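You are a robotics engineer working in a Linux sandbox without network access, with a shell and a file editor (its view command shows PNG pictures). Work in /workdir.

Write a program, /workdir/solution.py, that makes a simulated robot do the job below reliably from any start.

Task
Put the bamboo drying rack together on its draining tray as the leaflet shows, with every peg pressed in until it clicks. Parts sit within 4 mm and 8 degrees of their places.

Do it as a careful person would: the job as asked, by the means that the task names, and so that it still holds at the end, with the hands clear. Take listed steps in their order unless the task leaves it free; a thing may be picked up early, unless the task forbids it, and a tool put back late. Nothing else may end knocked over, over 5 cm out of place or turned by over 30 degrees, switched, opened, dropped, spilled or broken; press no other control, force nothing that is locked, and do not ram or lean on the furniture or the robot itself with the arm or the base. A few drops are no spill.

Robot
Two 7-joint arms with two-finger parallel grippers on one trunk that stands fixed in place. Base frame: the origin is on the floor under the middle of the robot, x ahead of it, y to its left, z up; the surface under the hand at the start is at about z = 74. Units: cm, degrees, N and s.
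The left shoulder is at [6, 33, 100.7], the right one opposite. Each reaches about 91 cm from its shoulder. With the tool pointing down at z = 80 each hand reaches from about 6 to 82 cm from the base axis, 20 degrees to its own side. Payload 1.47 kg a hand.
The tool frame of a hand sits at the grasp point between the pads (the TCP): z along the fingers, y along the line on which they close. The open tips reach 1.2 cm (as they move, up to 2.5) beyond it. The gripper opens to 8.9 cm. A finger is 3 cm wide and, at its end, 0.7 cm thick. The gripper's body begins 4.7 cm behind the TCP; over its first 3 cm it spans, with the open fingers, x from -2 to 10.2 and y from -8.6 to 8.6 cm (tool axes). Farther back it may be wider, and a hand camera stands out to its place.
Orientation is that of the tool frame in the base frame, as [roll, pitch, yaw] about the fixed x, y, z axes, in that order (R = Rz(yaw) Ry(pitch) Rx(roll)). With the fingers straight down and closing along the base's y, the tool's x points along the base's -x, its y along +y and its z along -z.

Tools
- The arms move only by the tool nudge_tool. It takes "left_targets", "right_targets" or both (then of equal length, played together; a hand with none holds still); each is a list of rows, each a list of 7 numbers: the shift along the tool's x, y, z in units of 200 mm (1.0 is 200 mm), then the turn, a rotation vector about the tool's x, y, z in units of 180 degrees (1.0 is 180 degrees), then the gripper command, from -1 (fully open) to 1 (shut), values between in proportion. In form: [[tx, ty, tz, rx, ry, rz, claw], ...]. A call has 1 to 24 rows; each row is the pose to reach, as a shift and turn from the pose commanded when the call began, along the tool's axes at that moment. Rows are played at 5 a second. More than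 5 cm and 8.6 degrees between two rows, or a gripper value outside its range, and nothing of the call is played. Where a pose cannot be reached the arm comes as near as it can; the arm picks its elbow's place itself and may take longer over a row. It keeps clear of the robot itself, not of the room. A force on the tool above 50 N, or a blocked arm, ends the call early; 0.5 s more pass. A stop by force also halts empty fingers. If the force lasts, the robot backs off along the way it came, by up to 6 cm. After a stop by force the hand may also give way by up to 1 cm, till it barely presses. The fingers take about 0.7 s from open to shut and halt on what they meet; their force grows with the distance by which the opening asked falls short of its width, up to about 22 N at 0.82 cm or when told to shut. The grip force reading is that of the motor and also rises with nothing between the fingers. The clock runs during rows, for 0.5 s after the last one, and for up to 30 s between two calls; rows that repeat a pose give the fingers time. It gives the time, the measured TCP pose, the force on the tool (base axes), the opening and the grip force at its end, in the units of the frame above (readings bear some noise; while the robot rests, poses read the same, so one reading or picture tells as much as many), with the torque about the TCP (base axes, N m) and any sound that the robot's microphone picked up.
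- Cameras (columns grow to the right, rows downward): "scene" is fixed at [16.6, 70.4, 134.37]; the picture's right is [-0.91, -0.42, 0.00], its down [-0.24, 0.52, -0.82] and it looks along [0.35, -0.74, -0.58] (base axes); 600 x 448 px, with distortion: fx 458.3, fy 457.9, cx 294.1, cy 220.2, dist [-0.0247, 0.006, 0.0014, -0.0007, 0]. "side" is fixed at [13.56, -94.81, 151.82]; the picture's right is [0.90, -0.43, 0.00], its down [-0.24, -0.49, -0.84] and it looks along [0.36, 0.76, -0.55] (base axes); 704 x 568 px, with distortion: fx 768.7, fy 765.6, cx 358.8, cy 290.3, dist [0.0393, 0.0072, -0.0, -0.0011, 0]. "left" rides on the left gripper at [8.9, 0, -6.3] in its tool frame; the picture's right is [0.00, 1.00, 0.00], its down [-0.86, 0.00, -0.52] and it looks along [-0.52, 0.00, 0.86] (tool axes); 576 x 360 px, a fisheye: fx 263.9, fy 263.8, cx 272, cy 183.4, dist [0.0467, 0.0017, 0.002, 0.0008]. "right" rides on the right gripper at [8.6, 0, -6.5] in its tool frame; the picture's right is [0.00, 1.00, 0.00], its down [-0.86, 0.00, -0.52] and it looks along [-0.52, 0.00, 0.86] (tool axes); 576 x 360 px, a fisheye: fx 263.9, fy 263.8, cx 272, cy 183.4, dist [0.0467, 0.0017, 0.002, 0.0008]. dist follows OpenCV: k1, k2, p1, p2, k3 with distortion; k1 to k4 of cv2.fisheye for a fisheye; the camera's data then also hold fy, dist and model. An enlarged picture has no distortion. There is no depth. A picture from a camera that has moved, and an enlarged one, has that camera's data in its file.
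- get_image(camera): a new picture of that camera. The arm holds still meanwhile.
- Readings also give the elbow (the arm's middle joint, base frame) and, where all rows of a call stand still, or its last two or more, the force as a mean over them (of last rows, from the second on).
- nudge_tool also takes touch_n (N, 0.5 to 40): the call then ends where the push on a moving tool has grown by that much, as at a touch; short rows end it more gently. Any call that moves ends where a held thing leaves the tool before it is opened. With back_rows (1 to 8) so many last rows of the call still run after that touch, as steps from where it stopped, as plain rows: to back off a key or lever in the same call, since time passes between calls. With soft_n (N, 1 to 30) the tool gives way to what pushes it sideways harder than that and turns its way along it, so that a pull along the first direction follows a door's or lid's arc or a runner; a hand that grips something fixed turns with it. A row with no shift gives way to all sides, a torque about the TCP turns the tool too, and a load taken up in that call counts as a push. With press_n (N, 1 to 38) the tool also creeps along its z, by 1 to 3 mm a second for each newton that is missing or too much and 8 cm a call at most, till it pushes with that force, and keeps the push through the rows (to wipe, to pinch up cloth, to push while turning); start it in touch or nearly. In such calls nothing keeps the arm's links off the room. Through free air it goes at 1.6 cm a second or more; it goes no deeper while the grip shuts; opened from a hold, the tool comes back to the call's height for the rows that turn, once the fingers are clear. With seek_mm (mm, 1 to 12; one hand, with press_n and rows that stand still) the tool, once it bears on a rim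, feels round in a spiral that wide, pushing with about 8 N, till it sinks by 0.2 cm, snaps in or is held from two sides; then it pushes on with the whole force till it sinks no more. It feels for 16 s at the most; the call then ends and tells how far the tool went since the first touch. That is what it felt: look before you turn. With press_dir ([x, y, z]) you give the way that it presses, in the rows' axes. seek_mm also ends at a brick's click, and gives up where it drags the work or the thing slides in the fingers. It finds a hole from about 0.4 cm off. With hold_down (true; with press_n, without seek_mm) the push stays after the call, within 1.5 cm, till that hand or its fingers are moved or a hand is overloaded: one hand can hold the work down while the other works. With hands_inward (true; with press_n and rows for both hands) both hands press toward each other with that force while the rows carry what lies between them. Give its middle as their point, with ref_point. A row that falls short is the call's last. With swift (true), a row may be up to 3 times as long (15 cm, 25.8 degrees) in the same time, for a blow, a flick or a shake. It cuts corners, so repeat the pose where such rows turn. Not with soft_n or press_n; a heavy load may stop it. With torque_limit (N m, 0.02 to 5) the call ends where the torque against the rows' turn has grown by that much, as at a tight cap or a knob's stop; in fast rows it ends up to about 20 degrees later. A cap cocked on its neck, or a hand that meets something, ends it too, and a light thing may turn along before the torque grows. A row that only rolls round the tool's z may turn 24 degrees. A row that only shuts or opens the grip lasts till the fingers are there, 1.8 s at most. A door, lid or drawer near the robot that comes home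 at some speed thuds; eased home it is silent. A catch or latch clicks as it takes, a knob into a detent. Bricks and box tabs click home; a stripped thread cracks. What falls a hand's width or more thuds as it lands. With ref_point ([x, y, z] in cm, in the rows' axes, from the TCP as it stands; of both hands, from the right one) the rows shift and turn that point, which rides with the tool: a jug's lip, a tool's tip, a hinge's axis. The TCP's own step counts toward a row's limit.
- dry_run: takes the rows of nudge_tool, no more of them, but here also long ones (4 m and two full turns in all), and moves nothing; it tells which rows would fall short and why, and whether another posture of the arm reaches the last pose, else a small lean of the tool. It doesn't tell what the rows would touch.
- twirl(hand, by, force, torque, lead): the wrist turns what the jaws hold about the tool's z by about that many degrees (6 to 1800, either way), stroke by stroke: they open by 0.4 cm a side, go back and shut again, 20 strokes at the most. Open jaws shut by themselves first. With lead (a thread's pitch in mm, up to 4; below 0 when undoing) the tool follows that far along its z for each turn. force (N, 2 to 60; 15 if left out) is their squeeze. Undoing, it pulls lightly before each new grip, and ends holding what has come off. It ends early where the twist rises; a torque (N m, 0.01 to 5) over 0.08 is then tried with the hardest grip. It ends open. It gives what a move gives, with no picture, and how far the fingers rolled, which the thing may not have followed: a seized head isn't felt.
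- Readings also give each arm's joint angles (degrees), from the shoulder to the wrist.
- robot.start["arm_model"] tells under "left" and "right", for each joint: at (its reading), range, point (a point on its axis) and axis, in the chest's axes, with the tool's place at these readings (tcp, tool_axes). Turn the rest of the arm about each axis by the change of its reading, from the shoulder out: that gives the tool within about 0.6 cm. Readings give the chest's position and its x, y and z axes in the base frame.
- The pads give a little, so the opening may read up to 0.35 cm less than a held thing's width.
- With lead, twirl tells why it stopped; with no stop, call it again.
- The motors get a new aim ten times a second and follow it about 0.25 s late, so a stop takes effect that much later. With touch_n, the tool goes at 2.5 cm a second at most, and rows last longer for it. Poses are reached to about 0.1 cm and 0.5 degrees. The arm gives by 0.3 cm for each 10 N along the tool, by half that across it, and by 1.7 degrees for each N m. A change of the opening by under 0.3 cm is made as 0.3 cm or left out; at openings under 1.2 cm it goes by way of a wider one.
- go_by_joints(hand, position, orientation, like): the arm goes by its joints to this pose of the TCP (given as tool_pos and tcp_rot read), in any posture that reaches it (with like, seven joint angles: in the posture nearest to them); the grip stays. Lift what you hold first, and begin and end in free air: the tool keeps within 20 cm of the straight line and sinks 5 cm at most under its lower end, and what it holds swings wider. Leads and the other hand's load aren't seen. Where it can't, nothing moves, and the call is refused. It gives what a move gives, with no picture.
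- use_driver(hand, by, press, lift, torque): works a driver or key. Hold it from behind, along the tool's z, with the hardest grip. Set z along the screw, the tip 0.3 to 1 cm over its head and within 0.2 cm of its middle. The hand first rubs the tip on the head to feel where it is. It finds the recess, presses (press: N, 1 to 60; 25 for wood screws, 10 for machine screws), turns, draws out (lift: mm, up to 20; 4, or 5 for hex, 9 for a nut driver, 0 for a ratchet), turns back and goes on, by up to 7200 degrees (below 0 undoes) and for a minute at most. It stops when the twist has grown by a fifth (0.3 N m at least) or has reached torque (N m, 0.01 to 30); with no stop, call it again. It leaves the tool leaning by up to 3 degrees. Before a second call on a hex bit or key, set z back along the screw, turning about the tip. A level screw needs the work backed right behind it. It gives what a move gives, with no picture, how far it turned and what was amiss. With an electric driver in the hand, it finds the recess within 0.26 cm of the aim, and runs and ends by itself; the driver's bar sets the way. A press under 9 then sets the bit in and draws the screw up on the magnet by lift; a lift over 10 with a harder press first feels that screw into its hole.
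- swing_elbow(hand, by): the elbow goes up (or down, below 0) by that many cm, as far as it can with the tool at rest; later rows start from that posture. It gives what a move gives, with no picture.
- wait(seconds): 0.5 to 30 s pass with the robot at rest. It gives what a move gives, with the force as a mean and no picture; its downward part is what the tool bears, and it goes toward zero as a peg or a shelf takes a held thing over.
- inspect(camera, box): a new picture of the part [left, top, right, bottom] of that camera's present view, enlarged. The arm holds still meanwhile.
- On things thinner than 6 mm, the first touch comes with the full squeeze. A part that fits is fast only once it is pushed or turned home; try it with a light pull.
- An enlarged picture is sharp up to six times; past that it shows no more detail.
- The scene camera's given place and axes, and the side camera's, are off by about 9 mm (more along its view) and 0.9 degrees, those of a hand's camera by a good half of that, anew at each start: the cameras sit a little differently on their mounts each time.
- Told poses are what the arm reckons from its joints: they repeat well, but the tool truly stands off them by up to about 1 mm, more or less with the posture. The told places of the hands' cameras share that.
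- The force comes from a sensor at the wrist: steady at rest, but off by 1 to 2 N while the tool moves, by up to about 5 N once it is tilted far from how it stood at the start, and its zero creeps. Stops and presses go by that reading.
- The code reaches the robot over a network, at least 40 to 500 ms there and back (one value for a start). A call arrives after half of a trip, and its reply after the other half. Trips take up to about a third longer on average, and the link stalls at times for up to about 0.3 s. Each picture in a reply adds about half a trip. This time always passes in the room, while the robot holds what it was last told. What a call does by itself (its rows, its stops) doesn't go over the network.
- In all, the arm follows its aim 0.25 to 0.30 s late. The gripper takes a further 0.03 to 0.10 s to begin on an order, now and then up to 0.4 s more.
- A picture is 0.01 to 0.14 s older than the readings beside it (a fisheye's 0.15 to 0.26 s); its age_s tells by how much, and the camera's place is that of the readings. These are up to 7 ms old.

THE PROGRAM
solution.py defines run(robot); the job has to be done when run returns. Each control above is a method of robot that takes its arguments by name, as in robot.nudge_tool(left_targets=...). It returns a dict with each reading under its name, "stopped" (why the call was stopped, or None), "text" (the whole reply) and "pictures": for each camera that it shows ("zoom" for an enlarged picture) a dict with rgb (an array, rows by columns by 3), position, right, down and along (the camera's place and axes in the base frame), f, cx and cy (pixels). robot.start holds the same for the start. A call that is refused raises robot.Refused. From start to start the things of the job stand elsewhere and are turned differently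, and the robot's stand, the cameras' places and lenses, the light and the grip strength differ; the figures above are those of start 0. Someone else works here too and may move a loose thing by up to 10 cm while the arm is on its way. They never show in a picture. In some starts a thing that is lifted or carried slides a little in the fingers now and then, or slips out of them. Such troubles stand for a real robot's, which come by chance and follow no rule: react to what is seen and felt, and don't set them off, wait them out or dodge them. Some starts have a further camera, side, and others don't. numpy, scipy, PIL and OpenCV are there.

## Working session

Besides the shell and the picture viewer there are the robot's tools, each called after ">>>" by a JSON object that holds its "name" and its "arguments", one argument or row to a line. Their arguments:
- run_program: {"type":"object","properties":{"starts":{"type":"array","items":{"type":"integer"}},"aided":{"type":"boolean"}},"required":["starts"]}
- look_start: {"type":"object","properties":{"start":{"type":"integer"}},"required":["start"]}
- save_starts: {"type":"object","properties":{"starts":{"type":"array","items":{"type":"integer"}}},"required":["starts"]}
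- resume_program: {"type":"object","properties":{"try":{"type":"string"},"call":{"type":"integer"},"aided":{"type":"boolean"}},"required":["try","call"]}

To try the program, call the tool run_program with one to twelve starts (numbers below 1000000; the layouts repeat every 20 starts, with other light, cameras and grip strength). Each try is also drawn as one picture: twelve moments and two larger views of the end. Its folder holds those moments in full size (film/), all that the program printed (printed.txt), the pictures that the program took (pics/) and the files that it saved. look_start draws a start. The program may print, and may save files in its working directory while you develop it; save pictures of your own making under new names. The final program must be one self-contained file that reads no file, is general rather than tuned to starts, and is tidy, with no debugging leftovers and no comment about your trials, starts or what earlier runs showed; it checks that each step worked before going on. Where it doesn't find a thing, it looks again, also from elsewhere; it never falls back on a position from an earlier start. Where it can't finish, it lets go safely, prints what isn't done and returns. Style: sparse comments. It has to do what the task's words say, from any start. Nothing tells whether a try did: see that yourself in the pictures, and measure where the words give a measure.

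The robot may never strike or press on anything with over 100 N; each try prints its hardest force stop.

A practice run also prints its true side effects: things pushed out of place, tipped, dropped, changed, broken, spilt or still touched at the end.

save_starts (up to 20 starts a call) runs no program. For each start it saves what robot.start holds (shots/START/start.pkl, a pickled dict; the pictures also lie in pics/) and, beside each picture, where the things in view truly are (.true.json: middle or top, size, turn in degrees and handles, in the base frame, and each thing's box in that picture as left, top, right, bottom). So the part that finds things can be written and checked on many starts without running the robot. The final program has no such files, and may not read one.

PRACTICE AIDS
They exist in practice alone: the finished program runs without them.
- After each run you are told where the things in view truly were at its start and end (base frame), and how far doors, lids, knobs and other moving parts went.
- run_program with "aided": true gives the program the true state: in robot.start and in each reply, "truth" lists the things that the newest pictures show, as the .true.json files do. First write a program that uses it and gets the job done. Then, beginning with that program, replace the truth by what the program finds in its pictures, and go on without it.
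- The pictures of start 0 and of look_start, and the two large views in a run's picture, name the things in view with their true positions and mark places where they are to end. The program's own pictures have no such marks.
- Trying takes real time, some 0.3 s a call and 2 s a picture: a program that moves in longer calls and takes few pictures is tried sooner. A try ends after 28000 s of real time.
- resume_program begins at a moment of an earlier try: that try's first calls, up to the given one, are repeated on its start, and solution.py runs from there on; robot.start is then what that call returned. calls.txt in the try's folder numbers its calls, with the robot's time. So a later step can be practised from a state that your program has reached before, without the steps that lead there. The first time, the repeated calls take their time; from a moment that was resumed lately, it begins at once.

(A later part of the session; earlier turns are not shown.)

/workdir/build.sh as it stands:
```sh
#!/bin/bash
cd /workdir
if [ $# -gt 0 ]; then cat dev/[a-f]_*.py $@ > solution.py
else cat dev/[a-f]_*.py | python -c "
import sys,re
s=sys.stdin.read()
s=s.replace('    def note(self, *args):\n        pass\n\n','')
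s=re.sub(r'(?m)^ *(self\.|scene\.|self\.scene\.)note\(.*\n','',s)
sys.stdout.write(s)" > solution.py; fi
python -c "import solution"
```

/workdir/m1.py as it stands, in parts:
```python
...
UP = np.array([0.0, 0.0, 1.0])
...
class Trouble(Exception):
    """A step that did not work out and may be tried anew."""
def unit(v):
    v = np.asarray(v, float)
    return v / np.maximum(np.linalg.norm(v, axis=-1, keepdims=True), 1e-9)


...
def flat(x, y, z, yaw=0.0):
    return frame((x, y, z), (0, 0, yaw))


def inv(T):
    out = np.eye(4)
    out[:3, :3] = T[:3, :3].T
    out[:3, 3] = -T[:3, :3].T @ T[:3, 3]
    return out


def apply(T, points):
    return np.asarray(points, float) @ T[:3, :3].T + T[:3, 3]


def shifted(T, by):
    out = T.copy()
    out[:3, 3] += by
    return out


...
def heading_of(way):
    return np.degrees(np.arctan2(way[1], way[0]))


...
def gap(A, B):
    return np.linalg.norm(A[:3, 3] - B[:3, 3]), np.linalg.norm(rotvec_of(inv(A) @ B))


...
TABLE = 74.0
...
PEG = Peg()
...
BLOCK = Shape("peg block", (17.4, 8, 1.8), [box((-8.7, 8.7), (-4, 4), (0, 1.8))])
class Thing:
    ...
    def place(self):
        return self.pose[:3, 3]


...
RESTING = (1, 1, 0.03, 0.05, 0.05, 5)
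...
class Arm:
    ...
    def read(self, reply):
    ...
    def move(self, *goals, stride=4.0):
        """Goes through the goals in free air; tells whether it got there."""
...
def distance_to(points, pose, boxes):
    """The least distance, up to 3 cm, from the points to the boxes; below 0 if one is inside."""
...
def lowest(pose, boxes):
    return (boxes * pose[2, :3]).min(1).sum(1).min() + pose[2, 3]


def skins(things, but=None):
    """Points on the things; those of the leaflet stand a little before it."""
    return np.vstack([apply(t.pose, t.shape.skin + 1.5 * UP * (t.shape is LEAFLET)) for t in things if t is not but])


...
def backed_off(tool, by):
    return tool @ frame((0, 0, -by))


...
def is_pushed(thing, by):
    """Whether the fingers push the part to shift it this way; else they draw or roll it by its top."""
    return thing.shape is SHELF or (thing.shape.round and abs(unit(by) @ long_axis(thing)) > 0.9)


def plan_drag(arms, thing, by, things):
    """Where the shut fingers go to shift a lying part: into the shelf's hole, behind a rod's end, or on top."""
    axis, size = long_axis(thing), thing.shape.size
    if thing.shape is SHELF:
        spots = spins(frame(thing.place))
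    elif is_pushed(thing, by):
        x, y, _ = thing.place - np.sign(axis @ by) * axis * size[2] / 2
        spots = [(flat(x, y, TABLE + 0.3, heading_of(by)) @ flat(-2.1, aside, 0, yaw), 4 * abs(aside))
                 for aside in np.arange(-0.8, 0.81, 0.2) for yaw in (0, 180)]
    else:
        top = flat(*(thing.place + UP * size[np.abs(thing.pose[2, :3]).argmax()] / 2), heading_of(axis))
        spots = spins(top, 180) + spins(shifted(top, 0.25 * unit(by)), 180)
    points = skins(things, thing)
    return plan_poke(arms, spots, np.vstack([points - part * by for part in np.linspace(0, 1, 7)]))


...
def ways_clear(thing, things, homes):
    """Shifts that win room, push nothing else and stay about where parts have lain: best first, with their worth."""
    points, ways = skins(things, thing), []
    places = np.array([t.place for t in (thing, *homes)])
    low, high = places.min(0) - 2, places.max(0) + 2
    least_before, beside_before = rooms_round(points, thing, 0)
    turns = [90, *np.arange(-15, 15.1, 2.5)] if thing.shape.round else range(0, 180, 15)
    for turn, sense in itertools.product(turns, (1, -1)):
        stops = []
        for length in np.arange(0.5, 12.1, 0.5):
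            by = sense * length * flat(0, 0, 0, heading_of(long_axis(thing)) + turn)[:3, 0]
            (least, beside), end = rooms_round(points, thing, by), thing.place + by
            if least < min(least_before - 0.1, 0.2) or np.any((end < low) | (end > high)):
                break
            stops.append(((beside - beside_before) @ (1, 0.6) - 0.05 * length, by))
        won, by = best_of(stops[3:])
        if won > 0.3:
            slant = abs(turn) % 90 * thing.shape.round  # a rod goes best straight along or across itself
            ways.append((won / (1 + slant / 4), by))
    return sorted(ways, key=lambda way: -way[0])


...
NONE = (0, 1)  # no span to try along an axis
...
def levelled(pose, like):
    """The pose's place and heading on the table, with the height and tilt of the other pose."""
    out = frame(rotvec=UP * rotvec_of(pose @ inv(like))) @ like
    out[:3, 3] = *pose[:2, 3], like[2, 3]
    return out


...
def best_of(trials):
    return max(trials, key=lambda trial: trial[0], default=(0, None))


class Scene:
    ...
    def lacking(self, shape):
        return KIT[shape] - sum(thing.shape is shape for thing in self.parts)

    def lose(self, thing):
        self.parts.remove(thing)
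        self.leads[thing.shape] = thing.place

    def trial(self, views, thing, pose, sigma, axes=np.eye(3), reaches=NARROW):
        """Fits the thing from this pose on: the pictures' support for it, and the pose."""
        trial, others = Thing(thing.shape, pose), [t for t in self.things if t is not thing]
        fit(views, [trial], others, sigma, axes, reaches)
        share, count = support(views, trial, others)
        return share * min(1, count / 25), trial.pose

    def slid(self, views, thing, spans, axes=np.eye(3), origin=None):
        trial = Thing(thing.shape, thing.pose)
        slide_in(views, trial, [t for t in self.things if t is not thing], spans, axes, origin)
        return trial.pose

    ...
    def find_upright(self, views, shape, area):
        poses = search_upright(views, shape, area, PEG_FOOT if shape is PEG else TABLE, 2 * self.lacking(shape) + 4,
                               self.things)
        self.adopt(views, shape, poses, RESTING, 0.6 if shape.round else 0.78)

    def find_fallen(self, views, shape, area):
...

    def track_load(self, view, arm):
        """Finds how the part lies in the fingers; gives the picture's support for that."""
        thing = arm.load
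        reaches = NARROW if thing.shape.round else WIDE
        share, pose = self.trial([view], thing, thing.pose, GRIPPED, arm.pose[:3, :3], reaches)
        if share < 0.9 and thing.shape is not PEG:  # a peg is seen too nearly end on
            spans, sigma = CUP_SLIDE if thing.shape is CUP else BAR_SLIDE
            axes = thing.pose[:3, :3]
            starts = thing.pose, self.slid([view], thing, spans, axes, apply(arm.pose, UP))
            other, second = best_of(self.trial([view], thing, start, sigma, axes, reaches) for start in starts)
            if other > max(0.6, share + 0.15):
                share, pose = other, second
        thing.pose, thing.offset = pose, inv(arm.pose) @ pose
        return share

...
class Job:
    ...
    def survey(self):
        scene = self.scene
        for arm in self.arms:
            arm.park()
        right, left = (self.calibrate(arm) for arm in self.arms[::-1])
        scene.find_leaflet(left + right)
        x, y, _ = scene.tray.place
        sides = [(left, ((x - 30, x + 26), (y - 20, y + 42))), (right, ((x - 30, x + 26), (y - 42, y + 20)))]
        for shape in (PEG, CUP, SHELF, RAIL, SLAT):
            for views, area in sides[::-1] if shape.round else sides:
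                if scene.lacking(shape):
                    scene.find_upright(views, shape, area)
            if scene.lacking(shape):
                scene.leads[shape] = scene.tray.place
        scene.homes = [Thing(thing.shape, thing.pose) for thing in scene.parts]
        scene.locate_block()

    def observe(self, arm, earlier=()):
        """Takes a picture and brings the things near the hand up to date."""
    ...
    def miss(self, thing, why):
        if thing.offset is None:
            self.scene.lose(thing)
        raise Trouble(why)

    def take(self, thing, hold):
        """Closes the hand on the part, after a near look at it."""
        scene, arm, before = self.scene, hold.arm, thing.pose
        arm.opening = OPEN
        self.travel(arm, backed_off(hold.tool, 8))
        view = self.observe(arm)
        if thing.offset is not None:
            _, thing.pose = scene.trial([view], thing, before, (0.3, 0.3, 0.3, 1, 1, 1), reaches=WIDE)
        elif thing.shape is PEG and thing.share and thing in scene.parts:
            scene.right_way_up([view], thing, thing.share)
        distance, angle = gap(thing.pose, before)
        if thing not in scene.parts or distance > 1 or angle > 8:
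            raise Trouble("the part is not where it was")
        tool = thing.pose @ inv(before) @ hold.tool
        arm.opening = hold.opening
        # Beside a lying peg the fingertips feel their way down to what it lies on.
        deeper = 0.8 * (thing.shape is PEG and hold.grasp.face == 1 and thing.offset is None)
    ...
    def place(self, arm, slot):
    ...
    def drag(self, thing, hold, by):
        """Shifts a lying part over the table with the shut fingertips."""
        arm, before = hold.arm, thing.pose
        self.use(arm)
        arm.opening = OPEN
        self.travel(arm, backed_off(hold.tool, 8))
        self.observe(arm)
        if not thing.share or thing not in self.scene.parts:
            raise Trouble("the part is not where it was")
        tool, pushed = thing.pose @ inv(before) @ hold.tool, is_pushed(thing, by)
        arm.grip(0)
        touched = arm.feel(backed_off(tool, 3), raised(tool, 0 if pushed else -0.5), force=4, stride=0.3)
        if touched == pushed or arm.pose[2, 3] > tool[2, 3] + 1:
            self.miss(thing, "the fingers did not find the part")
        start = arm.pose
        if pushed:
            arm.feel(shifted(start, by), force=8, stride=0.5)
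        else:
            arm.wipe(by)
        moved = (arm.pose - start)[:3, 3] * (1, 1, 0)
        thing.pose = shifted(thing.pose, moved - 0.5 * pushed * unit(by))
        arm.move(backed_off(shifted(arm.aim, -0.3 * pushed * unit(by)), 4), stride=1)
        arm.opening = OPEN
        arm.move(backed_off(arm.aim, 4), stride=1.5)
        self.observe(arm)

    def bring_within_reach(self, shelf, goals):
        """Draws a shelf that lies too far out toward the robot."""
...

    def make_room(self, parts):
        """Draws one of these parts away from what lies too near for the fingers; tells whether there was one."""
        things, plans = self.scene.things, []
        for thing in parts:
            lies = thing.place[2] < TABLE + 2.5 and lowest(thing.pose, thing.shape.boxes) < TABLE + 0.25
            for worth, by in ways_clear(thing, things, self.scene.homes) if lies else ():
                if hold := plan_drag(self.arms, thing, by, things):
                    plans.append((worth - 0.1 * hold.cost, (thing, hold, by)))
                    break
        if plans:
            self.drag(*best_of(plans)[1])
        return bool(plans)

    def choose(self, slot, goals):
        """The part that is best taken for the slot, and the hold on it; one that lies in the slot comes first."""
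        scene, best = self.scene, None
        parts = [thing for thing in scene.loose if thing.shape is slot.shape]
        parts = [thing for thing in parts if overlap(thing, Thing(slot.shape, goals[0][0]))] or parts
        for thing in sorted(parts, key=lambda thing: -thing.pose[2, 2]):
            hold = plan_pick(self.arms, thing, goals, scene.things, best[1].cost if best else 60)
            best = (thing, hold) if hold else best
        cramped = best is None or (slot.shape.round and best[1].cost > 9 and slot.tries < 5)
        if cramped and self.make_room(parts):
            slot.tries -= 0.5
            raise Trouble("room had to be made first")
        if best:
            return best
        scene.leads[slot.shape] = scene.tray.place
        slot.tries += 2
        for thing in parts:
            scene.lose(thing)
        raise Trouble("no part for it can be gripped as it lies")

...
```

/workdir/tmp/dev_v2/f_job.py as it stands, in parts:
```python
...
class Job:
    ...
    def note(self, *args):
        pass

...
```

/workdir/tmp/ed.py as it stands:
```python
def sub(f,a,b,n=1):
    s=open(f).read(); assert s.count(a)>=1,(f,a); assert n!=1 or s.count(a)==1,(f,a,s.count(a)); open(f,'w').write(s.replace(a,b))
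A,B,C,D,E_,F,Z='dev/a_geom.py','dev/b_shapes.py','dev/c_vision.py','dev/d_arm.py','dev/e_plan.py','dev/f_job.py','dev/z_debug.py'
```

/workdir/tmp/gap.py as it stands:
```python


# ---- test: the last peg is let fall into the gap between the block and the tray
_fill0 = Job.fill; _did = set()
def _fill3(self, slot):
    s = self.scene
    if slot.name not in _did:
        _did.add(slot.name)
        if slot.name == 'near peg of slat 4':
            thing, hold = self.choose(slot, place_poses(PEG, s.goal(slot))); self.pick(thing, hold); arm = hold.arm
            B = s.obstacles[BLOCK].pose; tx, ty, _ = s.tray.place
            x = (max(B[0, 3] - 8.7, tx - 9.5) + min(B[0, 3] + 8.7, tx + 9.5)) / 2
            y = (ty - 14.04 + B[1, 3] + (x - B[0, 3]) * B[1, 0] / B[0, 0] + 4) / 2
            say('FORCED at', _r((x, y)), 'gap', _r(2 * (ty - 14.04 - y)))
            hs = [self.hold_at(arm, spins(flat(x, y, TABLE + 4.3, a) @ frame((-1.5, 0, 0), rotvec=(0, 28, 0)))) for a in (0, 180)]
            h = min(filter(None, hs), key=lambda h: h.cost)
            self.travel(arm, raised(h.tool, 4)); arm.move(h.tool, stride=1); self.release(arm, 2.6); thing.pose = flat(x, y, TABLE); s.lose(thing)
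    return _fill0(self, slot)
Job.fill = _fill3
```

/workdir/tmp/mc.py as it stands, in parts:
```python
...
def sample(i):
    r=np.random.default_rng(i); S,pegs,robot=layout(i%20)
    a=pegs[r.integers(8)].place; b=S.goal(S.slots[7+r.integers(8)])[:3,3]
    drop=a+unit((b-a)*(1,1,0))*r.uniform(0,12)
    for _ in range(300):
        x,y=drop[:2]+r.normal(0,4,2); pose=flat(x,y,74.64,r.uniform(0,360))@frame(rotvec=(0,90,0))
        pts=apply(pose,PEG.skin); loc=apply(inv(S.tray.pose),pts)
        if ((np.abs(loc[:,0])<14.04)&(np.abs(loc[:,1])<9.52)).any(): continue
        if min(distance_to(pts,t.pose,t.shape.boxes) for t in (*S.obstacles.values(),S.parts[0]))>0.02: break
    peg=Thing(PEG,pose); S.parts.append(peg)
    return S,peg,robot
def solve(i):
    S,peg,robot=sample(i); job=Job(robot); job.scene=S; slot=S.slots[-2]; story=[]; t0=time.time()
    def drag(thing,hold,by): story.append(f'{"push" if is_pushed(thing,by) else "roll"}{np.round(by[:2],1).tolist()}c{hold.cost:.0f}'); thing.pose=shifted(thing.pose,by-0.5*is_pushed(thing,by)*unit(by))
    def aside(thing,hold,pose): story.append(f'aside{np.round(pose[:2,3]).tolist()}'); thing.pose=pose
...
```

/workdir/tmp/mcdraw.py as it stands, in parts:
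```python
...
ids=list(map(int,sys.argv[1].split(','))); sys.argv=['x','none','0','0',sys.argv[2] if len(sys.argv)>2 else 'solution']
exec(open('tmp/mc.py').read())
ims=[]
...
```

```bash
cd /workdir && export OMP_NUM_THREADS=1 && python - <<'EOF'
exec(open('tmp/ed.py').read())
sub(E_,'''"""Where the shut fingers go to shift a lying part: into''','''"""Where the shut fingers go to shift a lying thing: into''')
sub(E_,'''    """Shifts that win room, push nothing else and stay about where parts have lain: best first, with their worth."""''',
'''    """Shifts of a part that win room, push nothing else and stay about where parts have lain, with their worth."""''')
sub(E_,'''            slant = abs(turn) % 90 * thing.shape.round  # a rod goes best straight along or across itself
            ways.append((won / (1 + slant / 4), by))
    return sorted(ways, key=lambda way: -way[0])
''','''            ways.append((won / (2 + abs(turn) / 2) if thing.shape.round and turn != 90 else won, thing, by))
    return ways


def ways_aside(block, thing, things):
    """Shifts that take the empty peg block away from a part beside it, leaving it about where it stood."""
    points, boxes = skins(things, block), BLOCK.boxes
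    length = 4.2 - gap(block.pose, block.origin)[0]
    if length < 2 or distance_to(skins([thing]), block.pose, boxes) > 2.5:
        return []
    local = apply(inv(block.pose), thing.place)
    away = heading_of(block.pose[:3, :3] @ (np.clip(local, *boxes[0]) - local))
    least = np.clip(distance_to(points, block.pose, boxes) - 0.1, -0.3, 0.6)
    shifts = {turn: length * flat(0, 0, 0, away + turn)[:3, 0] for turn in range(-75, 76, 15)}
    return [(1.5 * np.cos(np.radians(turn)), block, by) for turn, by in shifts.items()
            if all(distance_to(points, shifted(block.pose, k / 4 * by), boxes) > least for k in range(1, 5))]
''')
sub(E_,'''    def track_load(self, view, arm):''','''    def track_block(self, views):
        """Fits the peg block by its empty holes."""
        if block := self.obstacles.get(BLOCK):
            spans = [(3.9, 0.3), (3.9, 0.3), NONE, NONE, NONE, (9, 3)]
            share, pose = self.trial(views, block, self.slid(views, block, spans), RESTING)
            self.note('observe', block, Thing(BLOCK, pose), share, 0)
            block.share, block.pose = (share, levelled(pose, block.pose)) if share > 0.8 else (None, block.pose)

    def track_load(self, view, arm):''')
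sub(F,'''        scene.find_upright(views, shape, area)
        if scene.lacking(shape):
            scene.find_fallen(views, shape, area)
''','''        scene.find_upright(views, shape, area)
        if scene.lacking(shape):
            scene.find_fallen(views, shape, area)
            scene.track_block(views)
''')
sub(F,'''        if thing.offset is None:
            self.scene.lose(thing)
        raise Trouble(why)''','''        if thing in self.scene.loose:
            self.scene.lose(thing)
        raise Trouble(why)''')
sub(F,'''        """Shifts a lying part over the table with the shut fingertips."""
        arm, before = hold.arm, thing.pose''','''        """Shifts a lying thing over the table with the shut fingertips."""
        scene, arm, before = self.scene, hold.arm, thing.pose''')
sub(F,'''        self.observe(arm)
        if not thing.share or thing not in self.scene.parts:
            raise Trouble("the part is not where it was")
        tool, pushed''','''        scene.track_block([self.observe(arm)])
        if not thing.share or thing not in scene.things:
            raise Trouble("the thing is not where it was")
        tool, pushed''')
sub(F,'"the fingers did not find the part")\n        start','"the fingers did not find the thing")\n        start')
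sub(F,'''        thing.pose = shifted(thing.pose, moved - 0.5 * pushed * unit(by))''','''        thing.pose = shifted(thing.pose, moved - 0.4 * unit(by))''')
sub(F,'''        arm.move(backed_off(arm.aim, 4), stride=1.5)
        self.observe(arm)

    def bring''','''        arm.move(backed_off(arm.aim, 4), stride=1.5)
        scene.track_block([self.observe(arm)])

    def bring''')
s=open(F).read(); i=s.index('    def make_room'); j=s.index('    def choose')
s=s[:i]+'''    def make_room(self, parts):
        """Shifts one of these parts, or the block beside it, to give the fingers room; tells whether it did."""
        scene, block, ways = self.scene, self.scene.obstacles.get(BLOCK), []
        for thing in parts:
            if thing.place[2] < TABLE + 2.5 and lowest(thing.pose, thing.shape.boxes) < TABLE + 0.25:
                ways += ways_clear(thing, scene.things, scene.homes)
                ways += ways_aside(block, thing, scene.things) if block else []
        best = (0, None)
        for worth, thing, by in sorted(ways, key=lambda way: -way[0]):
            if worth > best[0] and (hold := plan_drag(self.arms, thing, by, scene.things)):
                best = best_of([best, (worth / (1 + hold.cost / 10), (thing, hold, by))])
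        if best[1]:
            self.drag(*best[1])
        return bool(best[1])

'''+s[j:]
open(F,'w').write(s)
sub('tmp/mc.py','''    peg=Thing(PEG,pose); S.parts.append(peg)''','''    if i>=1000:   # it rolls on till it meets something
        way=np.cross(UP,pose[:3,2])*r.choice([-1,1]); P=skins(S.things)
        for _ in range(int(r.uniform(0,80))):
            if distance_to(P,shifted(pose,0.1*way),PEG.boxes)<0.12: break
            pose=shifted(pose,0.1*way)
    peg=Thing(PEG,pose); S.parts.append(peg)''')
sub('tmp/mc.py','''{"push" if is_pushed(thing,by) else "roll"}''','''{"BLOCK" if thing.shape is BLOCK else "push" if is_pushed(thing,by) else "roll"}''')
sub('tmp/mc.py','''thing.pose=shifted(thing.pose,by-0.5*is_pushed(thing,by)*unit(by))''','''thing.pose=shifted(thing.pose,by-0.4*unit(by) if thing.shape is BLOCK or is_pushed(thing,by) else 0.6*by)''')
EOF
grep -n "miss(" dev/f_job.py; ./build.sh && cp solution.py m1.py && (timeout 560 python tmp/mc.py list 1,21,27,36,98,57,59,87,5,29,39,49,52,68,79,88,89,11 0 m1 > tmp/o1.txt 2>&1 & timeout 560 python tmp/mc.py 1000 1100 1 m1 > tmp/o2.txt 2>&1; wait); cat tmp/o1.txt; wc -l tmp/o2.txt; grep -v -E "\) [0-9]+s$" tmp/o2.txt | cut -c1-170;  grep -E "FAIL|HARD" tmp/o2.txt
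```

```text
164:    def miss(self, thing, why):
189:                self.miss(thing, "the fingers met something")
196:            self.miss(thing, "the fingers did not close on the part")
209:        if not thing.shape.round and self.scene.held_amiss(view, thing):
211:            self.miss(thing, "the part is not in the fingers as it should be")
390:            self.miss(peg, "the peg did not go home")
444:            self.miss(thing, "the fingers did not find the thing")
1 ok f1 c8.1 ([53.7, -15.4], -30) BLOCK[-2.1, -3.6]c0 roll[-1.0, -1.7]c0 10s
21 ok f1 c5.3 ([56.6, -14.6], 5) BLOCK[-2.1, -3.6]c0 roll[0.2, -2.0]c0 9s
27 ok f1 c5.3 ([46.8, -15.6], 162) BLOCK[0.3, -4.2]c0 5s
36 ok f1 c5.3 ([44.9, -12.2], 14) BLOCK[-1.3, -4.0]c0 2s
98 ok f1 c5.3 ([64.9, -26.8], 16) BLOCK[0.0, -4.2]c0 2s
57 ok f1 c5.3 ([47.3, -24.3], -15) BLOCK[3.6, -2.1]c0 push[-7.3, 1.9]c4 48s
59 ok f1 c5.3 ([48.8, -19.8], -10) BLOCK[3.3, -2.6]c0 push[-7.9, 1.4]c1 33s
87 ok f1 c6.6 ([56.1, -15.3], -157) BLOCK[-1.3, -4.0]c0 roll[0.8, -1.8]c0 8s
5 ok f1 c5.3 ([48.5, -12.7], 16) BLOCK[0.5, -4.2]c0 3s
29 ok f1 c7.8 ([52.4, -18.6], 178) BLOCK[-1.1, -4.1]c0 4s
39 ok f1 c6.8 ([45.3, -19.6], -175) BLOCK[3.3, -2.6]c0 roll[0.2, -2.0]c0 11s
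49 ok f1 c5.3 ([62.3, -18.5], -2) BLOCK[-1.9, -3.7]c0 roll[-0.1, -2.5]c0 push[-11.0, 0.3]c2 14s
52 HARD f1 c15.5 ([64.5, -21.2], 148) BLOCK[-4.1, 0.7]c0 8s
68 ok f1 c7.6 ([62.8, -13.9], -11) roll[-0.5, -2.5]c0 6s
79 ok f1 c5.9 ([44.9, -20.2], -169) BLOCK[3.3, -2.6]c0 roll[0.4, -2.0]c0 19s
88 ok f1 c6.8 ([67.7, -14.3], -5) BLOCK[1.5, -3.9]c1 roll[-0.2, -2.5]c0 9s
89 ok f1 c8.4 ([55.3, -20.0], 178) BLOCK[-1.1, -4.1]c0 4s
11 ok f1 c5.5 ([68.2, -15.3], 53) BLOCK[-4.1, -0.7]c0 1s
100 tmp/o2.txt
1000 ok f1 c6.9 ([59.7, -14.0], -170) roll[0.5, -3.0]c0 7s
1002 ok f1 c5.3 ([43.0, -12.3], 56) roll[-2.5, 1.7]c0 3s
1004 ok f1 c8.6 ([58.3, -8.3], 177) roll[-0.1, -2.0]c0 4s
1005 ok f1 c5.3 ([48.0, -13.3], 179) BLOCK[0.5, -4.2]c0 5s
1007 ok f1 c5.3 ([44.6, -11.9], -66) roll[-2.7, -1.2]c1 4s
1008 ok f1 c5.5 ([65.8, -18.5], 8) roll[-0.3, 2.0]c0 4s
1009 ok f1 c6.3 ([63.6, -28.5], 77) BLOCK[-4.2, -0.0]c0 4s
1010 ok f1 c5.3 ([52.8, -18.8], -157) roll[-1.4, 3.2]c1 3s
1011 ok f1 c5.3 ([67.8, -9.2], 11) roll[0.6, -2.9]c0 4s
1014 ok f1 c6.3 ([58.6, -16.7], -176) roll[-0.2, 3.0]c2 5s
1016 ok f1 c5.3 ([45.9, -8.5], 149) roll[-1.5, -2.6]c1 4s
1018 ok f1 c5.3 ([46.1, -30.3], 148) roll[-1.6, -2.6]c0 1s
1019 ok f1 c7.7 ([53.9, -18.9], -173) BLOCK[-3.6, -2.1]c1 roll[0.4, -3.0]c0 6s
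1024 ok f1 c6.1 ([69.5, -9.6], 163) BLOCK[0.1, -4.2]c0 roll[-0.9, -2.9]c2 5s
1027 ok f1 c5.3 ([55.8, -16.5], 2) BLOCK[-2.0, -3.7]c0 5s
1028 ok f1 c6.1 ([69.4, -15.0], 176) BLOCK[1.5, -3.9]c1 roll[-0.1, -2.0]c0 7s
1030 ok f1 c5.3 ([69.4, -19.3], 15) roll[-0.6, 2.4]c0 BLOCK[-1.0, -4.1]c0 6s
1036 ok f1 c6.8 ([48.8, -9.2], -165) roll[0.8, -2.9]c0 7s
1037 ok f1 c5.3 ([53.9, -24.2], 171) BLOCK[-4.2, -0.1]c1 roll[-0.5, -3.0]c0 9s
1042 ok f1 c5.9 ([55.0, -12.0], -33) BLOCK[-1.8, -3.8]c0 3s
1044 ok f1 c8.7 ([72.3, -8.7], -6) roll[-0.2, -2.0]c3 push[2.9, -0.7]c5 34s
1048 ok f1 c6.8 ([74.5, -15.9], -169) BLOCK[1.5, -3.9]c1 6s
1051 FAIL ([70.7, -14.8], -156) BLOCK[-4.1, -0.7]c0 push[2.7, 2.2]c2 94s
1052 ok f1 c5.5 ([60.6, -18.6], -39) BLOCK[-2.0, -3.7]c0 5s
1055 ok f1 c6.3 ([37.7, -10.4], 177) roll[0.2, 3.0]c2 7s
1060 ok f1 c5.3 ([49.4, -33.5], -47) roll[-1.8, -1.7]c3 BLOCK[1.0, 4.1]c0 6s
1061 ok f1 c5.3 ([57.8, -18.5], 150) BLOCK[-2.1, -3.6]c0 4s
1062 ok f1 c6.9 ([50.9, -25.4], -34) roll[-1.1, -1.7]c0 2s
1063 ok f1 c5.3 ([49.5, -12.8], 156) push[-4.1, 1.8]c5 14s
1065 ok f1 c6.9 ([45.3, -13.9], 5) roll[-0.3, 3.0]c2 6s
1077 ok f1 c6.2 ([44.8, -36.0], 167) BLOCK[3.0, 3.0]c0 9s
1083 ok f1 c6.5 ([45.7, -14.5], 136) roll[1.4, 1.4]c0 5s
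1086 ok f1 c8.0 ([43.6, -16.9], 177) roll[0.2, 3.0]c2 7s
1093 ok f1 c6.9 ([53.4, -10.9], 125) roll[-2.4, -1.7]c0 7s
1094 ok f1 c5.3 ([60.0, -26.5], 14) BLOCK[-0.1, 4.2]c0 3s
1095 ok f1 c6.1 ([50.3, -11.0], 12) BLOCK[-1.5, -3.9]c0 6s
1097 ok f1 c5.6 ([52.2, -23.8], 175) BLOCK[3.3, -2.5]c0 roll[-0.2, -2.0]c0 push[-11.5, 0.9]c0 14s
1098 ok f1 c6.1 ([70.3, -35.7], -53) BLOCK[-4.2, -0.0]c0 2s
1015 HARD f1 c19.5 ([53.0, -13.0], 94) 5s
1051 FAIL ([70.7, -14.8], -156) BLOCK[-4.1, -0.7]c0 push[2.7, 2.2]c2 94s
```

```bash
cd /workdir && ./build.sh dev/z_debug.py tmp/gap.py
```

```text
(no output)
```

>>> {"name": "run_program", "arguments": {
  "starts": [715,481217,701,707]
}}

```text
start 715: the program ran to its end; ended at 887 s after 342 calls; force stops 0; side effects: none; picture: runs/032_start715/film.png
truly, at the start (base frame, cm): notched rail middle [50.8, -25.2, 75.6], turned -10.0 degrees; notched rail middle [39.0, 5.2, 75.6], turned -94.0 degrees; drilled slat middle [34.2, 33.0, 75.0], turned 1.0 degrees; drilled slat middle [37.9, 30.1, 75.0], turned 1.0 degrees; drilled slat middle [46.5, 36.2, 75.0], turned -174.0 degrees; drilled slat middle [51.0, 31.8, 75.0], turned 1.0 degrees; cup shelf middle [58.2, 32.6, 74.8], turned -180.0 degrees; chopstick cup middle [59.2, -14.3, 79.0], turned 48.0 degrees; bamboo peg middle [34.3, -12.7, 79.1], turned -96.0 degrees; bamboo peg middle [33.8, -17.2, 79.1], turned -96.0 degrees; bamboo peg middle [38.7, -13.2, 79.1], turned -96.0 degrees; bamboo peg middle [38.2, -17.7, 79.1], turned -96.0 degrees; bamboo peg middle [43.1, -13.7, 79.1], turned -96.0 degrees; bamboo peg middle [42.6, -18.2, 79.1], turned -96.0 degrees; bamboo peg middle [47.4, -14.2, 79.1], turned -96.0 degrees; bamboo peg middle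 [46.9, -18.7, 79.1], turned -96.0 degrees
truly, at the end (base frame, cm): notched rail middle [61.2, 6.1, 76.0], turned -90.0 degrees; notched rail middle [49.2, 6.1, 76.0], turned -90.0 degrees; drilled slat middle [55.2, 3.5, 77.2], turned 90.0 degrees; drilled slat middle [55.1, 7.9, 77.2], turned 90.0 degrees; drilled slat middle [55.1, 16.7, 77.2], turned 90.0 degrees; drilled slat middle [55.2, 12.3, 77.2], turned 90.0 degrees; cup shelf middle [55.3, -2.7, 77.0], turned 90.0 degrees; chopstick cup middle [59.2, -14.3, 79.0], turned 48.0 degrees; bamboo peg middle [52.1, 7.9, 81.5], turned -91.0 degrees; bamboo peg middle [58.2, 3.5, 81.5], turned -90.0 degrees; bamboo peg middle [58.1, 16.7, 81.5], turned 17.0 degrees; bamboo peg middle [52.1, 16.7, 81.5], turned 42.0 degrees; bamboo peg middle [58.1, 12.3, 81.5], turned 17.0 degrees; bamboo peg middle [58.1, 7.9, 81.5], turned -78.0 degrees; bamboo peg middle [44.6, -9.4, 75.6], turned -44.0 degrees; bamboo peg middle [52.2, 12.3, 81.5], turned 30.0 degrees
Stopped: min() iterable argument is empty
Not done: near peg of slat 4, cup
real 1587s 2 troubles

start 481217: the program ran to its end; ended at 1077 s after 430 calls; force stops 0; side effects: none; picture: runs/032_start481217/film.png
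truly, at the start (base frame, cm): notched rail middle [39.0, -7.9, 75.6], turned -81.0 degrees; notched rail middle [31.7, -2.2, 75.6], turned 93.0 degrees; drilled slat middle [36.4, 20.5, 75.0], turned 1.0 degrees; drilled slat middle [40.8, 16.8, 75.0], turned 5.0 degrees; drilled slat middle [45.3, 21.3, 75.0], turned 2.0 degrees; drilled slat middle [50.4, 19.3, 75.0], turned 1.0 degrees; cup shelf middle [62.7, 21.5, 74.8], turned -88.0 degrees; chopstick cup middle [38.7, -39.5, 79.0], turned -57.0 degrees; bamboo peg middle [36.5, -28.0, 79.1], turned -90.0 degrees; bamboo peg middle [36.5, -32.5, 79.1], turned -90.0 degrees; bamboo peg middle [40.9, -28.0, 79.1], turned -90.0 degrees; bamboo peg middle [40.9, -32.5, 79.1], turned -90.0 degrees; bamboo peg middle [45.3, -28.0, 79.1], turned -90.0 degrees; bamboo peg middle [45.3, -32.5, 79.1], turned -90.0 degrees; bamboo peg middle [49.7, -28.0, 79.1], turned -90.0 degrees; bamboo peg middle [49.7, -32.5, 79.1], turned -90.0 degrees
truly, at the end (base frame, cm): notched rail middle [49.2, -8.7, 76.0], turned -90.0 degrees; notched rail middle [61.2, -8.6, 76.0], turned -90.0 degrees; drilled slat middle [55.2, -11.3, 77.2], turned 90.0 degrees; drilled slat middle [55.2, -6.9, 77.2], turned 90.0 degrees; drilled slat middle [55.2, 2.0, 77.2], turned 90.0 degrees; drilled slat middle [55.1, -2.5, 77.2], turned 90.0 degrees; cup shelf middle [55.3, -17.5, 77.0], turned -90.0 degrees; chopstick cup middle [55.3, -17.6, 79.4], turned -26.0 degrees; bamboo peg middle [58.2, -11.3, 81.5], turned -72.0 degrees; bamboo peg middle [52.3, -11.3, 81.6], turned 95.0 degrees; bamboo peg middle [52.2, -6.9, 81.5], turned -60.0 degrees; bamboo peg middle [58.2, -6.9, 81.5], turned -72.0 degrees; bamboo peg middle [58.1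, -2.5, 81.5], turned -60.0 degrees; bamboo peg middle [52.1, -2.5, 81.5], turned -61.0 degrees; bamboo peg middle [58.2, 2.0, 81.5], turned -60.0 degrees; bamboo peg middle [52.2, 2.0, 81.5], turned -60.0 degrees
The rack is assembled.
real 1883s 4 troubles

start 701: the program ran to its end; ended at 826 s after 336 calls; force stops 0; side effects: none; picture: runs/032_start701/film.png
truly, at the start (base frame, cm): notched rail middle [35.1, -1.4, 75.6], turned -90.0 degrees; notched rail middle [41.0, -0.1, 75.6], turned -83.0 degrees; drilled slat middle [37.0, 26.7, 75.0], turned 1.0 degrees; drilled slat middle [41.6, 23.3, 75.0], turned 1.0 degrees; drilled slat middle [45.4, 31.1, 75.0], turned -3.0 degrees; drilled slat middle [52.3, 26.8, 75.0], turned -6.0 degrees; cup shelf middle [64.6, 27.4, 74.8], turned 42.0 degrees; chopstick cup middle [68.7, -4.5, 79.0], turned -94.0 degrees; bamboo peg middle [50.1, -17.0, 79.1], turned -120.0 degrees; bamboo peg middle [47.8, -20.9, 79.1], turned -120.0 degrees; bamboo peg middle [53.9, -19.3, 79.1], turned -120.0 degrees; bamboo peg middle [51.6, -23.1, 79.1], turned -120.0 degrees; bamboo peg middle [57.7, -21.5, 79.1], turned -120.0 degrees; bamboo peg middle [55.4, -25.4, 79.1], turned -120.0 degrees; bamboo peg middle [61.5, -23.7, 79.1], turned -120.0 degrees; bamboo peg middle [59.2, -27.6, 79.1], turned -120.0 degrees
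truly, at the end (base frame, cm): notched rail middle [49.2, 1.3, 76.0], turned -90.0 degrees; notched rail middle [61.2, 1.3, 76.0], turned -90.0 degrees; drilled slat middle [55.2, 11.9, 77.2], turned 90.0 degrees; drilled slat middle [55.3, 3.0, 77.2], turned 90.0 degrees; drilled slat middle [55.3, -1.4, 77.2], turned -90.0 degrees; drilled slat middle [55.2, 7.5, 77.2], turned 90.0 degrees; cup shelf middle [55.2, -7.5, 77.0], turned 90.0 degrees; chopstick cup middle [55.3, -7.6, 79.4], turned -100.0 degrees; bamboo peg middle [58.2, 11.9, 81.5], turned -30.0 degrees; bamboo peg middle [52.2, 11.9, 81.5], turned -20.0 degrees; bamboo peg middle [58.2, 7.5, 81.5], turned -91.0 degrees; bamboo peg middle [58.3, 3.0, 81.5], turned -104.0 degrees; bamboo peg middle [52.3, 3.0, 81.5], turned -105.0 degrees; bamboo peg middle [52.2, 7.5, 81.5], turned -78.0 degrees; bamboo peg middle [52.3, -1.3, 81.5], turned 111.0 degrees; bamboo peg middle [58.3, -1.3, 81.5], turned -90.0 degrees
The rack is assembled.
real 1463s 2 troubles

start 707: the program ran to its end; ended at 883 s after 362 calls; force stops 0; side effects: none; picture: runs/032_start707/film.png
truly, at the start (base frame, cm): notched rail middle [34.9, 0.6, 75.6], turned -86.0 degrees; notched rail middle [40.0, -0.3, 75.6], turned -88.0 degrees; drilled slat middle [34.7, 25.2, 75.0], turned 4.0 degrees; drilled slat middle [49.0, 27.0, 75.0], turned 0.0 degrees; drilled slat middle [69.6, 8.9, 75.0], turned -164.0 degrees; drilled slat middle [54.6, 27.9, 75.0], turned 2.0 degrees; cup shelf middle [66.3, 31.0, 74.8], turned 101.0 degrees; chopstick cup middle [69.8, -11.1, 79.0], turned 174.0 degrees; bamboo peg middle [40.2, -20.3, 79.1], turned -85.0 degrees; bamboo peg middle [40.6, -24.7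, 79.1], turned -85.0 degrees; bamboo peg middle [44.6, -19.9, 79.1], turned -85.0 degrees; bamboo peg middle [45.0, -24.4, 79.1], turned -85.0 degrees; bamboo peg middle [49.0, -19.5, 79.1], turned -85.0 degrees; bamboo peg middle [49.4, -24.0, 79.1], turned -85.0 degrees; bamboo peg middle [53.4, -19.2, 79.1], turned -85.0 degrees; bamboo peg middle [53.7, -23.6, 79.1], turned -85.0 degrees
truly, at the end (base frame, cm): notched rail middle [49.2, 1.3, 76.0], turned -90.0 degrees; notched rail middle [61.2, 1.3, 76.0], turned -90.0 degrees; drilled slat middle [55.3, 11.9, 77.2], turned 90.0 degrees; drilled slat middle [55.3, 7.5, 77.2], turned 90.0 degrees; drilled slat middle [55.2, -1.3, 77.2], turned -90.0 degrees; drilled slat middle [55.2, 3.2, 77.2], turned 90.0 degrees; cup shelf middle [55.2, -7.5, 77.0], turned 90.0 degrees; chopstick cup middle [55.2, -7.5, 79.4], turned -169.0 degrees; bamboo peg middle [52.3, 7.5, 81.5], turned -56.0 degrees; bamboo peg middle [58.3, -1.4, 81.6], turned -67.0 degrees; bamboo peg middle [58.3, 7.5, 81.5], turned 41.0 degrees; bamboo peg middle [52.2, -1.3, 81.6], turned 157.0 degrees; bamboo peg middle [58.2, 3.2, 81.5], turned -67.0 degrees; bamboo peg middle [52.2, 3.2, 81.5], turned -68.0 degrees; bamboo peg middle [58.3, 11.9, 81.6], turned 41.0 degrees; bamboo peg middle [52.3, 11.9, 81.5], turned 52.0 degrees
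The rack is assembled.
real 1594s 2 troubles
```

```bash
cd /workdir; for s in 715 481217 701 707; do echo "#### $s"; sed -n '/FORCED\|slipped out/,$p' runs/032_start$s/log.txt | grep -E "FORCED|DRAG|TROUBLE|found|plan .*face[1-3]|lose|SEEK|HANDOVER|peg block|SET DOWN|^== near peg of slat 4" | cut -c1-170 | head -40; done
```

```text
#### 715
TROUBLE in travel: the part slipped out
 SEEK rail [47.7, 5.6, 84.1]
   found rail [43.06, 5.15, 75.6, 0.0, 0.0, -85.24] 0.91
   lose peg [48.34, -7.72, 84.43]
TROUBLE in travel: the part slipped out
 SEEK peg [48.3, -7.7, 84.4]
   found peg [44.63, -9.52, 75.89, -66.92, -91.32, -48.77] 0.93
   observe peg block at [40.61, -15.66, 74.9] d[-0.01, 0.13, 0.0, 0.0, -0.0, -0.39] s1.00/0 
 plan right peg [44.5, -9.6, 75.9] face1 c6.0 tips[-0.0, 0.0, -2.1] (26.8 73 ln7) o2.8
FORCED at [47.49, -10.2] gap 4.52
 SET DOWN
#### 481217
TROUBLE in travel: the part slipped out
 SEEK rail [42.4, -7.9, 84.2]
   found rail [41.53, -7.38, 74.7, -72.41, 64.17, -64.17] 0.92
   observe peg block at [43.96, -27.09, 74.9] d[0.66, 3.02, -0.0, 0.0, -0.0, -0.32] s0.25/0 
 plan right rail [41.5, -7.4, 74.7] face1 c6.2 tips[-4.4, 0.4, -0.0] (26.4 56 ln0) o4.7
 HANDOVER
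   lose slat [42.33, 15.11, 80.66]
TROUBLE in travel: the part slipped out
 SEEK slat [42.3, 15.1, 80.7]
   found slat [40.54, 16.64, 75.0, 0.0, 0.0, 90.85] 0.95
FORCED at [48.86, -24.39] gap 3.56
   lose peg [48.86, -24.39, 74.0]
== near peg of slat 4
 SEEK peg [48.9, -24.4, 74.0]
   found peg [49.74, -23.26, 74.97, -120.33, -1.79, -132.16] 0.8
   observe peg block at [43.4, -30.07, 74.92] d[0.21, 0.06, 0.02, 0.01, -0.01, 0.4] s1.00/0 
 DRAG by [3.5, -2.0, 0.0] plan right peg block [43.4, -30.1, 74.9] face0 c0.0 tips[0.0, 0.0, -0.0] (34.9 -4 ln0) o0.0
   observe peg block at [43.35, -30.08, 74.89] d[-0.05, -0.01, -0.01, 0.0, -0.01, -0.02] s1.00/0 
   observe peg block at [46.07, -31.51, 74.89] d[-0.32, 0.26, -0.01, -0.0, -0.01, -0.31] s1.00/0 
 DRAGGED
TROUBLE in choose: room had to be made first
== near peg of slat 4
 DRAG by [-8.5, 0.2, -0.0] plan right peg [49.7, -23.4, 75.0] face0 c5.1 tips[0.0, 0.0, -0.0] (21.7 -11 ln0) o0.0
   observe peg block at [46.05, -31.49, 74.88] d[-0.02, 0.02, -0.02, 0.0, -0.01, -0.06] s1.00/0 
   observe peg block at [46.05, -31.52, 74.89] d[-0.0, -0.03, -0.01, -0.0, -0.01, -0.09] s1.00/0 
 DRAGGED
TROUBLE in choose: room had to be made first
== near peg of slat 4
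 plan right peg [41.9, -23.2, 75.0] face1 c5.3 tips[-0.3, 0.0, -2.1] (39.7 -18 ln5) o2.8
 HANDOVER
#### 701
FORCED at [54.59, -15.52] gap 5.59
   lose peg [54.59, -15.52, 74.0]
== near peg of slat 4
 SEEK peg [54.6, -15.5, 74.0]
   found peg [53.81, -14.18, 74.64, -9.87, -89.61, -9.87] 0.96
   observe peg block at [54.58, -22.28, 74.92] d[-0.01, 0.04, 0.02, 0.0, 0.0, -0.92] s1.00/0 
 DRAG by [-2.1, -3.6, -0.0] plan right peg block [54.6, -22.3, 74.9] face0 c0.0 tips[0.0, 0.0, -0.0] (22.7 -43 ln0) o0.0
   observe peg block at [54.58, -22.25, 74.91] d[0.0, 0.03, 0.01, -0.0, -0.0, 0.12] s1.00/0 
   observe peg block at [52.73, -25.7, 74.91] d[-0.18, -0.21, 0.01, 0.0, 0.0, -0.31] s1.00/0 
 DRAGGED
TROUBLE in choose: room had to be made first
== near peg of slat 4
 DRAG by [-0.6, -2.4, 0.0] plan right peg [53.7, -14.0, 74.6] face0 c0.0 tips[0.0, 0.0, -0.0] (21.3 -34 ln0) o0.0
   observe peg block at [52.69, -25.73, 74.93] d[-0.04, -0.03, 0.03, -0.0, 0.0, -0.0] s1.00/0 
   observe peg block at [52.71, -25.71, 74.92] d[0.02, 0.01, 0.02, -0.0, 0.0, 0.01] s1.00/0 
 DRAGGED
TROUBLE in choose: room had to be made first
== near peg of slat 4
 plan right peg [53.4, -15.3, 74.6] face1 c6.0 tips[-0.3, 0.0, -2.1] (20.1 -31 ln0) o2.1
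 HANDOVER
#### 707
FORCED at [50.74, -15.24] gap 5.08
   lose peg [50.74, -15.24, 74.0]
== near peg of slat 4
 SEEK peg [50.7, -15.2, 74.0]
   found peg [51.46, -13.99, 74.64, -124.3, -6.29, -124.3] 0.9
   observe peg block at [46.92, -21.84, 74.87] d[-0.07, 0.22, -0.03, -0.0, 0.0, -0.52] s0.95/0 
 DRAG by [-9.9, -1.0, -0.0] plan right peg [51.5, -14.0, 74.6] face0 c9.5 tips[-0.0, 0.0, -0.0] (25.7 -18 ln19) o0.0
   observe peg block at [46.91, -21.85, 74.91] d[-0.01, -0.01, 0.01, -0.0, 0.0, 0.13] s1.00/0 
   lose peg [41.82, -14.99, 74.64]
   observe peg block at [46.9, -21.94, 74.9] d[-0.01, -0.09, 0.0, -0.0, 0.0, 0.0] s1.00/0 
 DRAGGED
TROUBLE in choose: room had to be made first
== near peg of slat 4
 SEEK peg [41.8, -15.0, 74.6]
   found peg [49.16, -13.43, 74.64, 126.95, -0.73, 126.95] 0.8
   observe peg block at [46.95, -21.98, 74.89] d[0.05, -0.04, -0.01, -0.0, -0.0, -0.16] s0.84/0 
 DRAG by [-8.0, 0.1, -0.0] plan right peg [49.2, -13.4, 74.6] face0 c4.1 tips[0.0, 0.0, -0.0] (19.6 -21 ln0) o0.0
   observe peg block at [46.92, -21.9, 74.91] d[-0.04, 0.08, 0.01, -0.0, 0.0, 0.11] s1.00/0 
   observe peg block at [46.92, -22.01, 74.9] d[0.01, -0.1, 0.0, -0.0, -0.0, -0.05] s1.00/0 
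 DRAGGED
TROUBLE in choose: room had to be made first
== near peg of slat 4
 plan right peg [41.7, -13.3, 74.6] face1 c5.3 tips[-0.3, 0.0, -2.1] (33.5 -33 ln0) o2.8
 HANDOVER
```

```bash
cd /workdir && rm -f m1.py && mkdir -p tmp/dev_v9 && cp dev/*.py tmp/dev_v9/ && ./build.sh && python tmp/lint.py; wc -l solution.py; awk 'length>125' solution.py | wc -l; sed -n '/^def long_axis/,/^def plan_handover/p' solution.py; sed -n '/    def drag/,/    def fill/p' solution.py
```

```text
unused def run
unused local shown {'ups'}
[]
['print("Stopped:", trouble)', 'print("Not done: " + ", ".join(undone) if undone else "The rack is assembled.")']
2007 solution.py
0
def long_axis(thing):
    return thing.pose[:3, 2 if thing.shape.round else 0]


def is_pushed(thing, by):
    """Whether the fingers push the part to shift it this way; else they draw or roll it by its top."""
    return thing.shape is SHELF or (thing.shape.round and abs(unit(by) @ long_axis(thing)) > 0.9)


def plan_drag(arms, thing, by, things):
    """Where the shut fingers go to shift a lying thing: into the shelf's hole, behind a rod's end, or on top."""
    axis, size = long_axis(thing), thing.shape.size
    if thing.shape is SHELF:
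        spots = spins(frame(thing.place))
    elif is_pushed(thing, by):
        x, y, _ = thing.place - np.sign(axis @ by) * axis * size[2] / 2
        spots = [(flat(x, y, TABLE + 0.3, heading_of(by)) @ flat(-2.1, aside, 0, yaw), 4 * abs(aside))
                 for aside in np.arange(-0.8, 0.81, 0.2) for yaw in (0, 180)]
    else:
        top = flat(*(thing.place + UP * size[np.abs(thing.pose[2, :3]).argmax()] / 2), heading_of(axis))
        spots = spins(top, 180) + spins(shifted(top, 0.25 * unit(by)), 180)
    points = skins(things, thing)
    return plan_poke(arms, spots, np.vstack([points - part * by for part in np.linspace(0, 1, 7)]))


def rooms_round(points, thing, by):
    """The least room round a lying part after this shift, and the room on its two sides, the lesser first."""
    axis, pose = long_axis(thing), shifted(thing.pose, by)
    along, across = np.array([axis, np.cross(UP, axis)]) @ (points - pose[:3, 3]).T
    zones = np.where(np.abs(along) > thing.shape.size.max() / 2, 0, 1 + (across > 0))
    rooms = [distance_to(points[zones == zone], pose, thing.shape.boxes) for zone in range(3)]
    return min(rooms), np.sort(rooms[1:])


def ways_clear(thing, things, homes):
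    """Shifts of a part that win room, push nothing else and stay about where parts have lain, with their worth."""
    points, ways = skins(things, thing), []
    places = np.array([t.place for t in (thing, *homes)])
    low, high = places.min(0) - 2, places.max(0) + 2
    least_before, beside_before = rooms_round(points, thing, 0)
    turns = [90, *np.arange(-15, 15.1, 2.5)] if thing.shape.round else range(0, 180, 15)
    for turn, sense in itertools.product(turns, (1, -1)):
        stops = []
        for length in np.arange(0.5, 12.1, 0.5):
            by = sense * length * flat(0, 0, 0, heading_of(long_axis(thing)) + turn)[:3, 0]
            (least, beside), end = rooms_round(points, thing, by), thing.place + by
            if least < min(least_before - 0.1, 0.2) or np.any((end < low) | (end > high)):
                break
            stops.append(((beside - beside_before) @ (1, 0.6) - 0.05 * length, by))
        won, by = best_of(stops[3:])
        if won > 0.3:
            ways.append((won / (2 + abs(turn) / 2) if thing.shape.round and turn != 90 else won, thing, by))
    return ways


def ways_aside(block, thing, things):
    """Shifts that take the empty peg block away from a part beside it, leaving it about where it stood."""
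    points, boxes = skins(things, block), BLOCK.boxes
    length = 4.2 - gap(block.pose, block.origin)[0]
    if length < 2 or distance_to(skins([thing]), block.pose, boxes) > 2.5:
        return []
    local = apply(inv(block.pose), thing.place)
    away = heading_of(block.pose[:3, :3] @ (np.clip(local, *boxes[0]) - local))
    least = np.clip(distance_to(points, block.pose, boxes) - 0.1, -0.3, 0.6)
    shifts = {turn: length * flat(0, 0, 0, away + turn)[:3, 0] for turn in range(-75, 76, 15)}
    return [(1.5 * np.cos(np.radians(turn)), block, by) for turn, by in shifts.items()
            if all(distance_to(points, shifted(block.pose, k / 4 * by), boxes) > least for k in range(1, 5))]


def plan_handover(giver, taker, face, goals, things, spot):
    def drag(self, thing, hold, by):
        """Shifts a lying thing over the table with the shut fingertips."""
        scene, arm, before = self.scene, hold.arm, thing.pose
        self.use(arm)
        arm.opening = OPEN
        self.travel(arm, backed_off(hold.tool, 8))
        scene.track_block([self.observe(arm)])
        if not thing.share or thing not in scene.things:
            raise Trouble("the thing is not where it was")
        tool, pushed = thing.pose @ inv(before) @ hold.tool, is_pushed(thing, by)
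        arm.grip(0)
        touched = arm.feel(backed_off(tool, 3), raised(tool, 0 if pushed else -0.5), force=4, stride=0.3)
        if touched == pushed or arm.pose[2, 3] > tool[2, 3] + 1:
            self.miss(thing, "the fingers did not find the thing")
        start = arm.pose
        if pushed:
            arm.feel(shifted(start, by), force=8, stride=0.5)
        else:
            arm.wipe(by)
        moved = (arm.pose - start)[:3, 3] * (1, 1, 0)
        thing.pose = shifted(thing.pose, moved - 0.4 * unit(by))
        arm.move(backed_off(shifted(arm.aim, -0.3 * pushed * unit(by)), 4), stride=1)
        arm.opening = OPEN
        arm.move(backed_off(arm.aim, 4), stride=1.5)
        scene.track_block([self.observe(arm)])

    def bring_within_reach(self, shelf, goals):
        """Draws a shelf that lies too far out toward the robot."""
        scene = self.scene
        way = min(((arm.shoulder - shelf.place) * (1, 1, 0) for arm in self.arms), key=np.linalg.norm)
        if np.linalg.norm(way) > 70 and not plan_pick(self.arms, shelf, goals, scene.things, 8):
            by = 6 * unit(way)
            if hold := plan_drag(self.arms, shelf, by, scene.things):
                self.drag(shelf, hold, by)
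                self.recover()

    def make_room(self, parts):
        """Shifts one of these parts, or the block beside it, to give the fingers room; tells whether it did."""
        scene, block, ways = self.scene, self.scene.obstacles.get(BLOCK), []
        for thing in parts:
            if thing.place[2] < TABLE + 2.5 and lowest(thing.pose, thing.shape.boxes) < TABLE + 0.25:
                ways += ways_clear(thing, scene.things, scene.homes)
                ways += ways_aside(block, thing, scene.things) if block else []
        best = (0, None)
        for worth, thing, by in sorted(ways, key=lambda way: -way[0]):
            if worth > best[0] and (hold := plan_drag(self.arms, thing, by, scene.things)):
                best = best_of([best, (worth / (1 + hold.cost / 10), (thing, hold, by))])
        if best[1]:
            self.drag(*best[1])
        return bool(best[1])

    def choose(self, slot, goals):
        """The part that is best taken for the slot, and the hold on it; one that lies in the slot comes first."""
        scene, best = self.scene, None
        parts = [thing for thing in scene.loose if thing.shape is slot.shape]
        parts = [thing for thing in parts if overlap(thing, Thing(slot.shape, goals[0][0]))] or parts
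        for thing in sorted(parts, key=lambda thing: -thing.pose[2, 2]):
            hold = plan_pick(self.arms, thing, goals, scene.things, best[1].cost if best else 60)
            best = (thing, hold) if hold else best
        cramped = best is None or (slot.shape.round and best[1].cost > 9 and slot.tries < 5)
        if cramped and self.make_room(parts):
            slot.tries -= 0.5
            raise Trouble("room had to be made first")
        if best:
            return best
        scene.leads[slot.shape] = scene.tray.place
        slot.tries += 2
        for thing in parts:
            scene.lose(thing)
        raise Trouble("no part for it can be gripped as it lies")

    def fill(self, slot):
```

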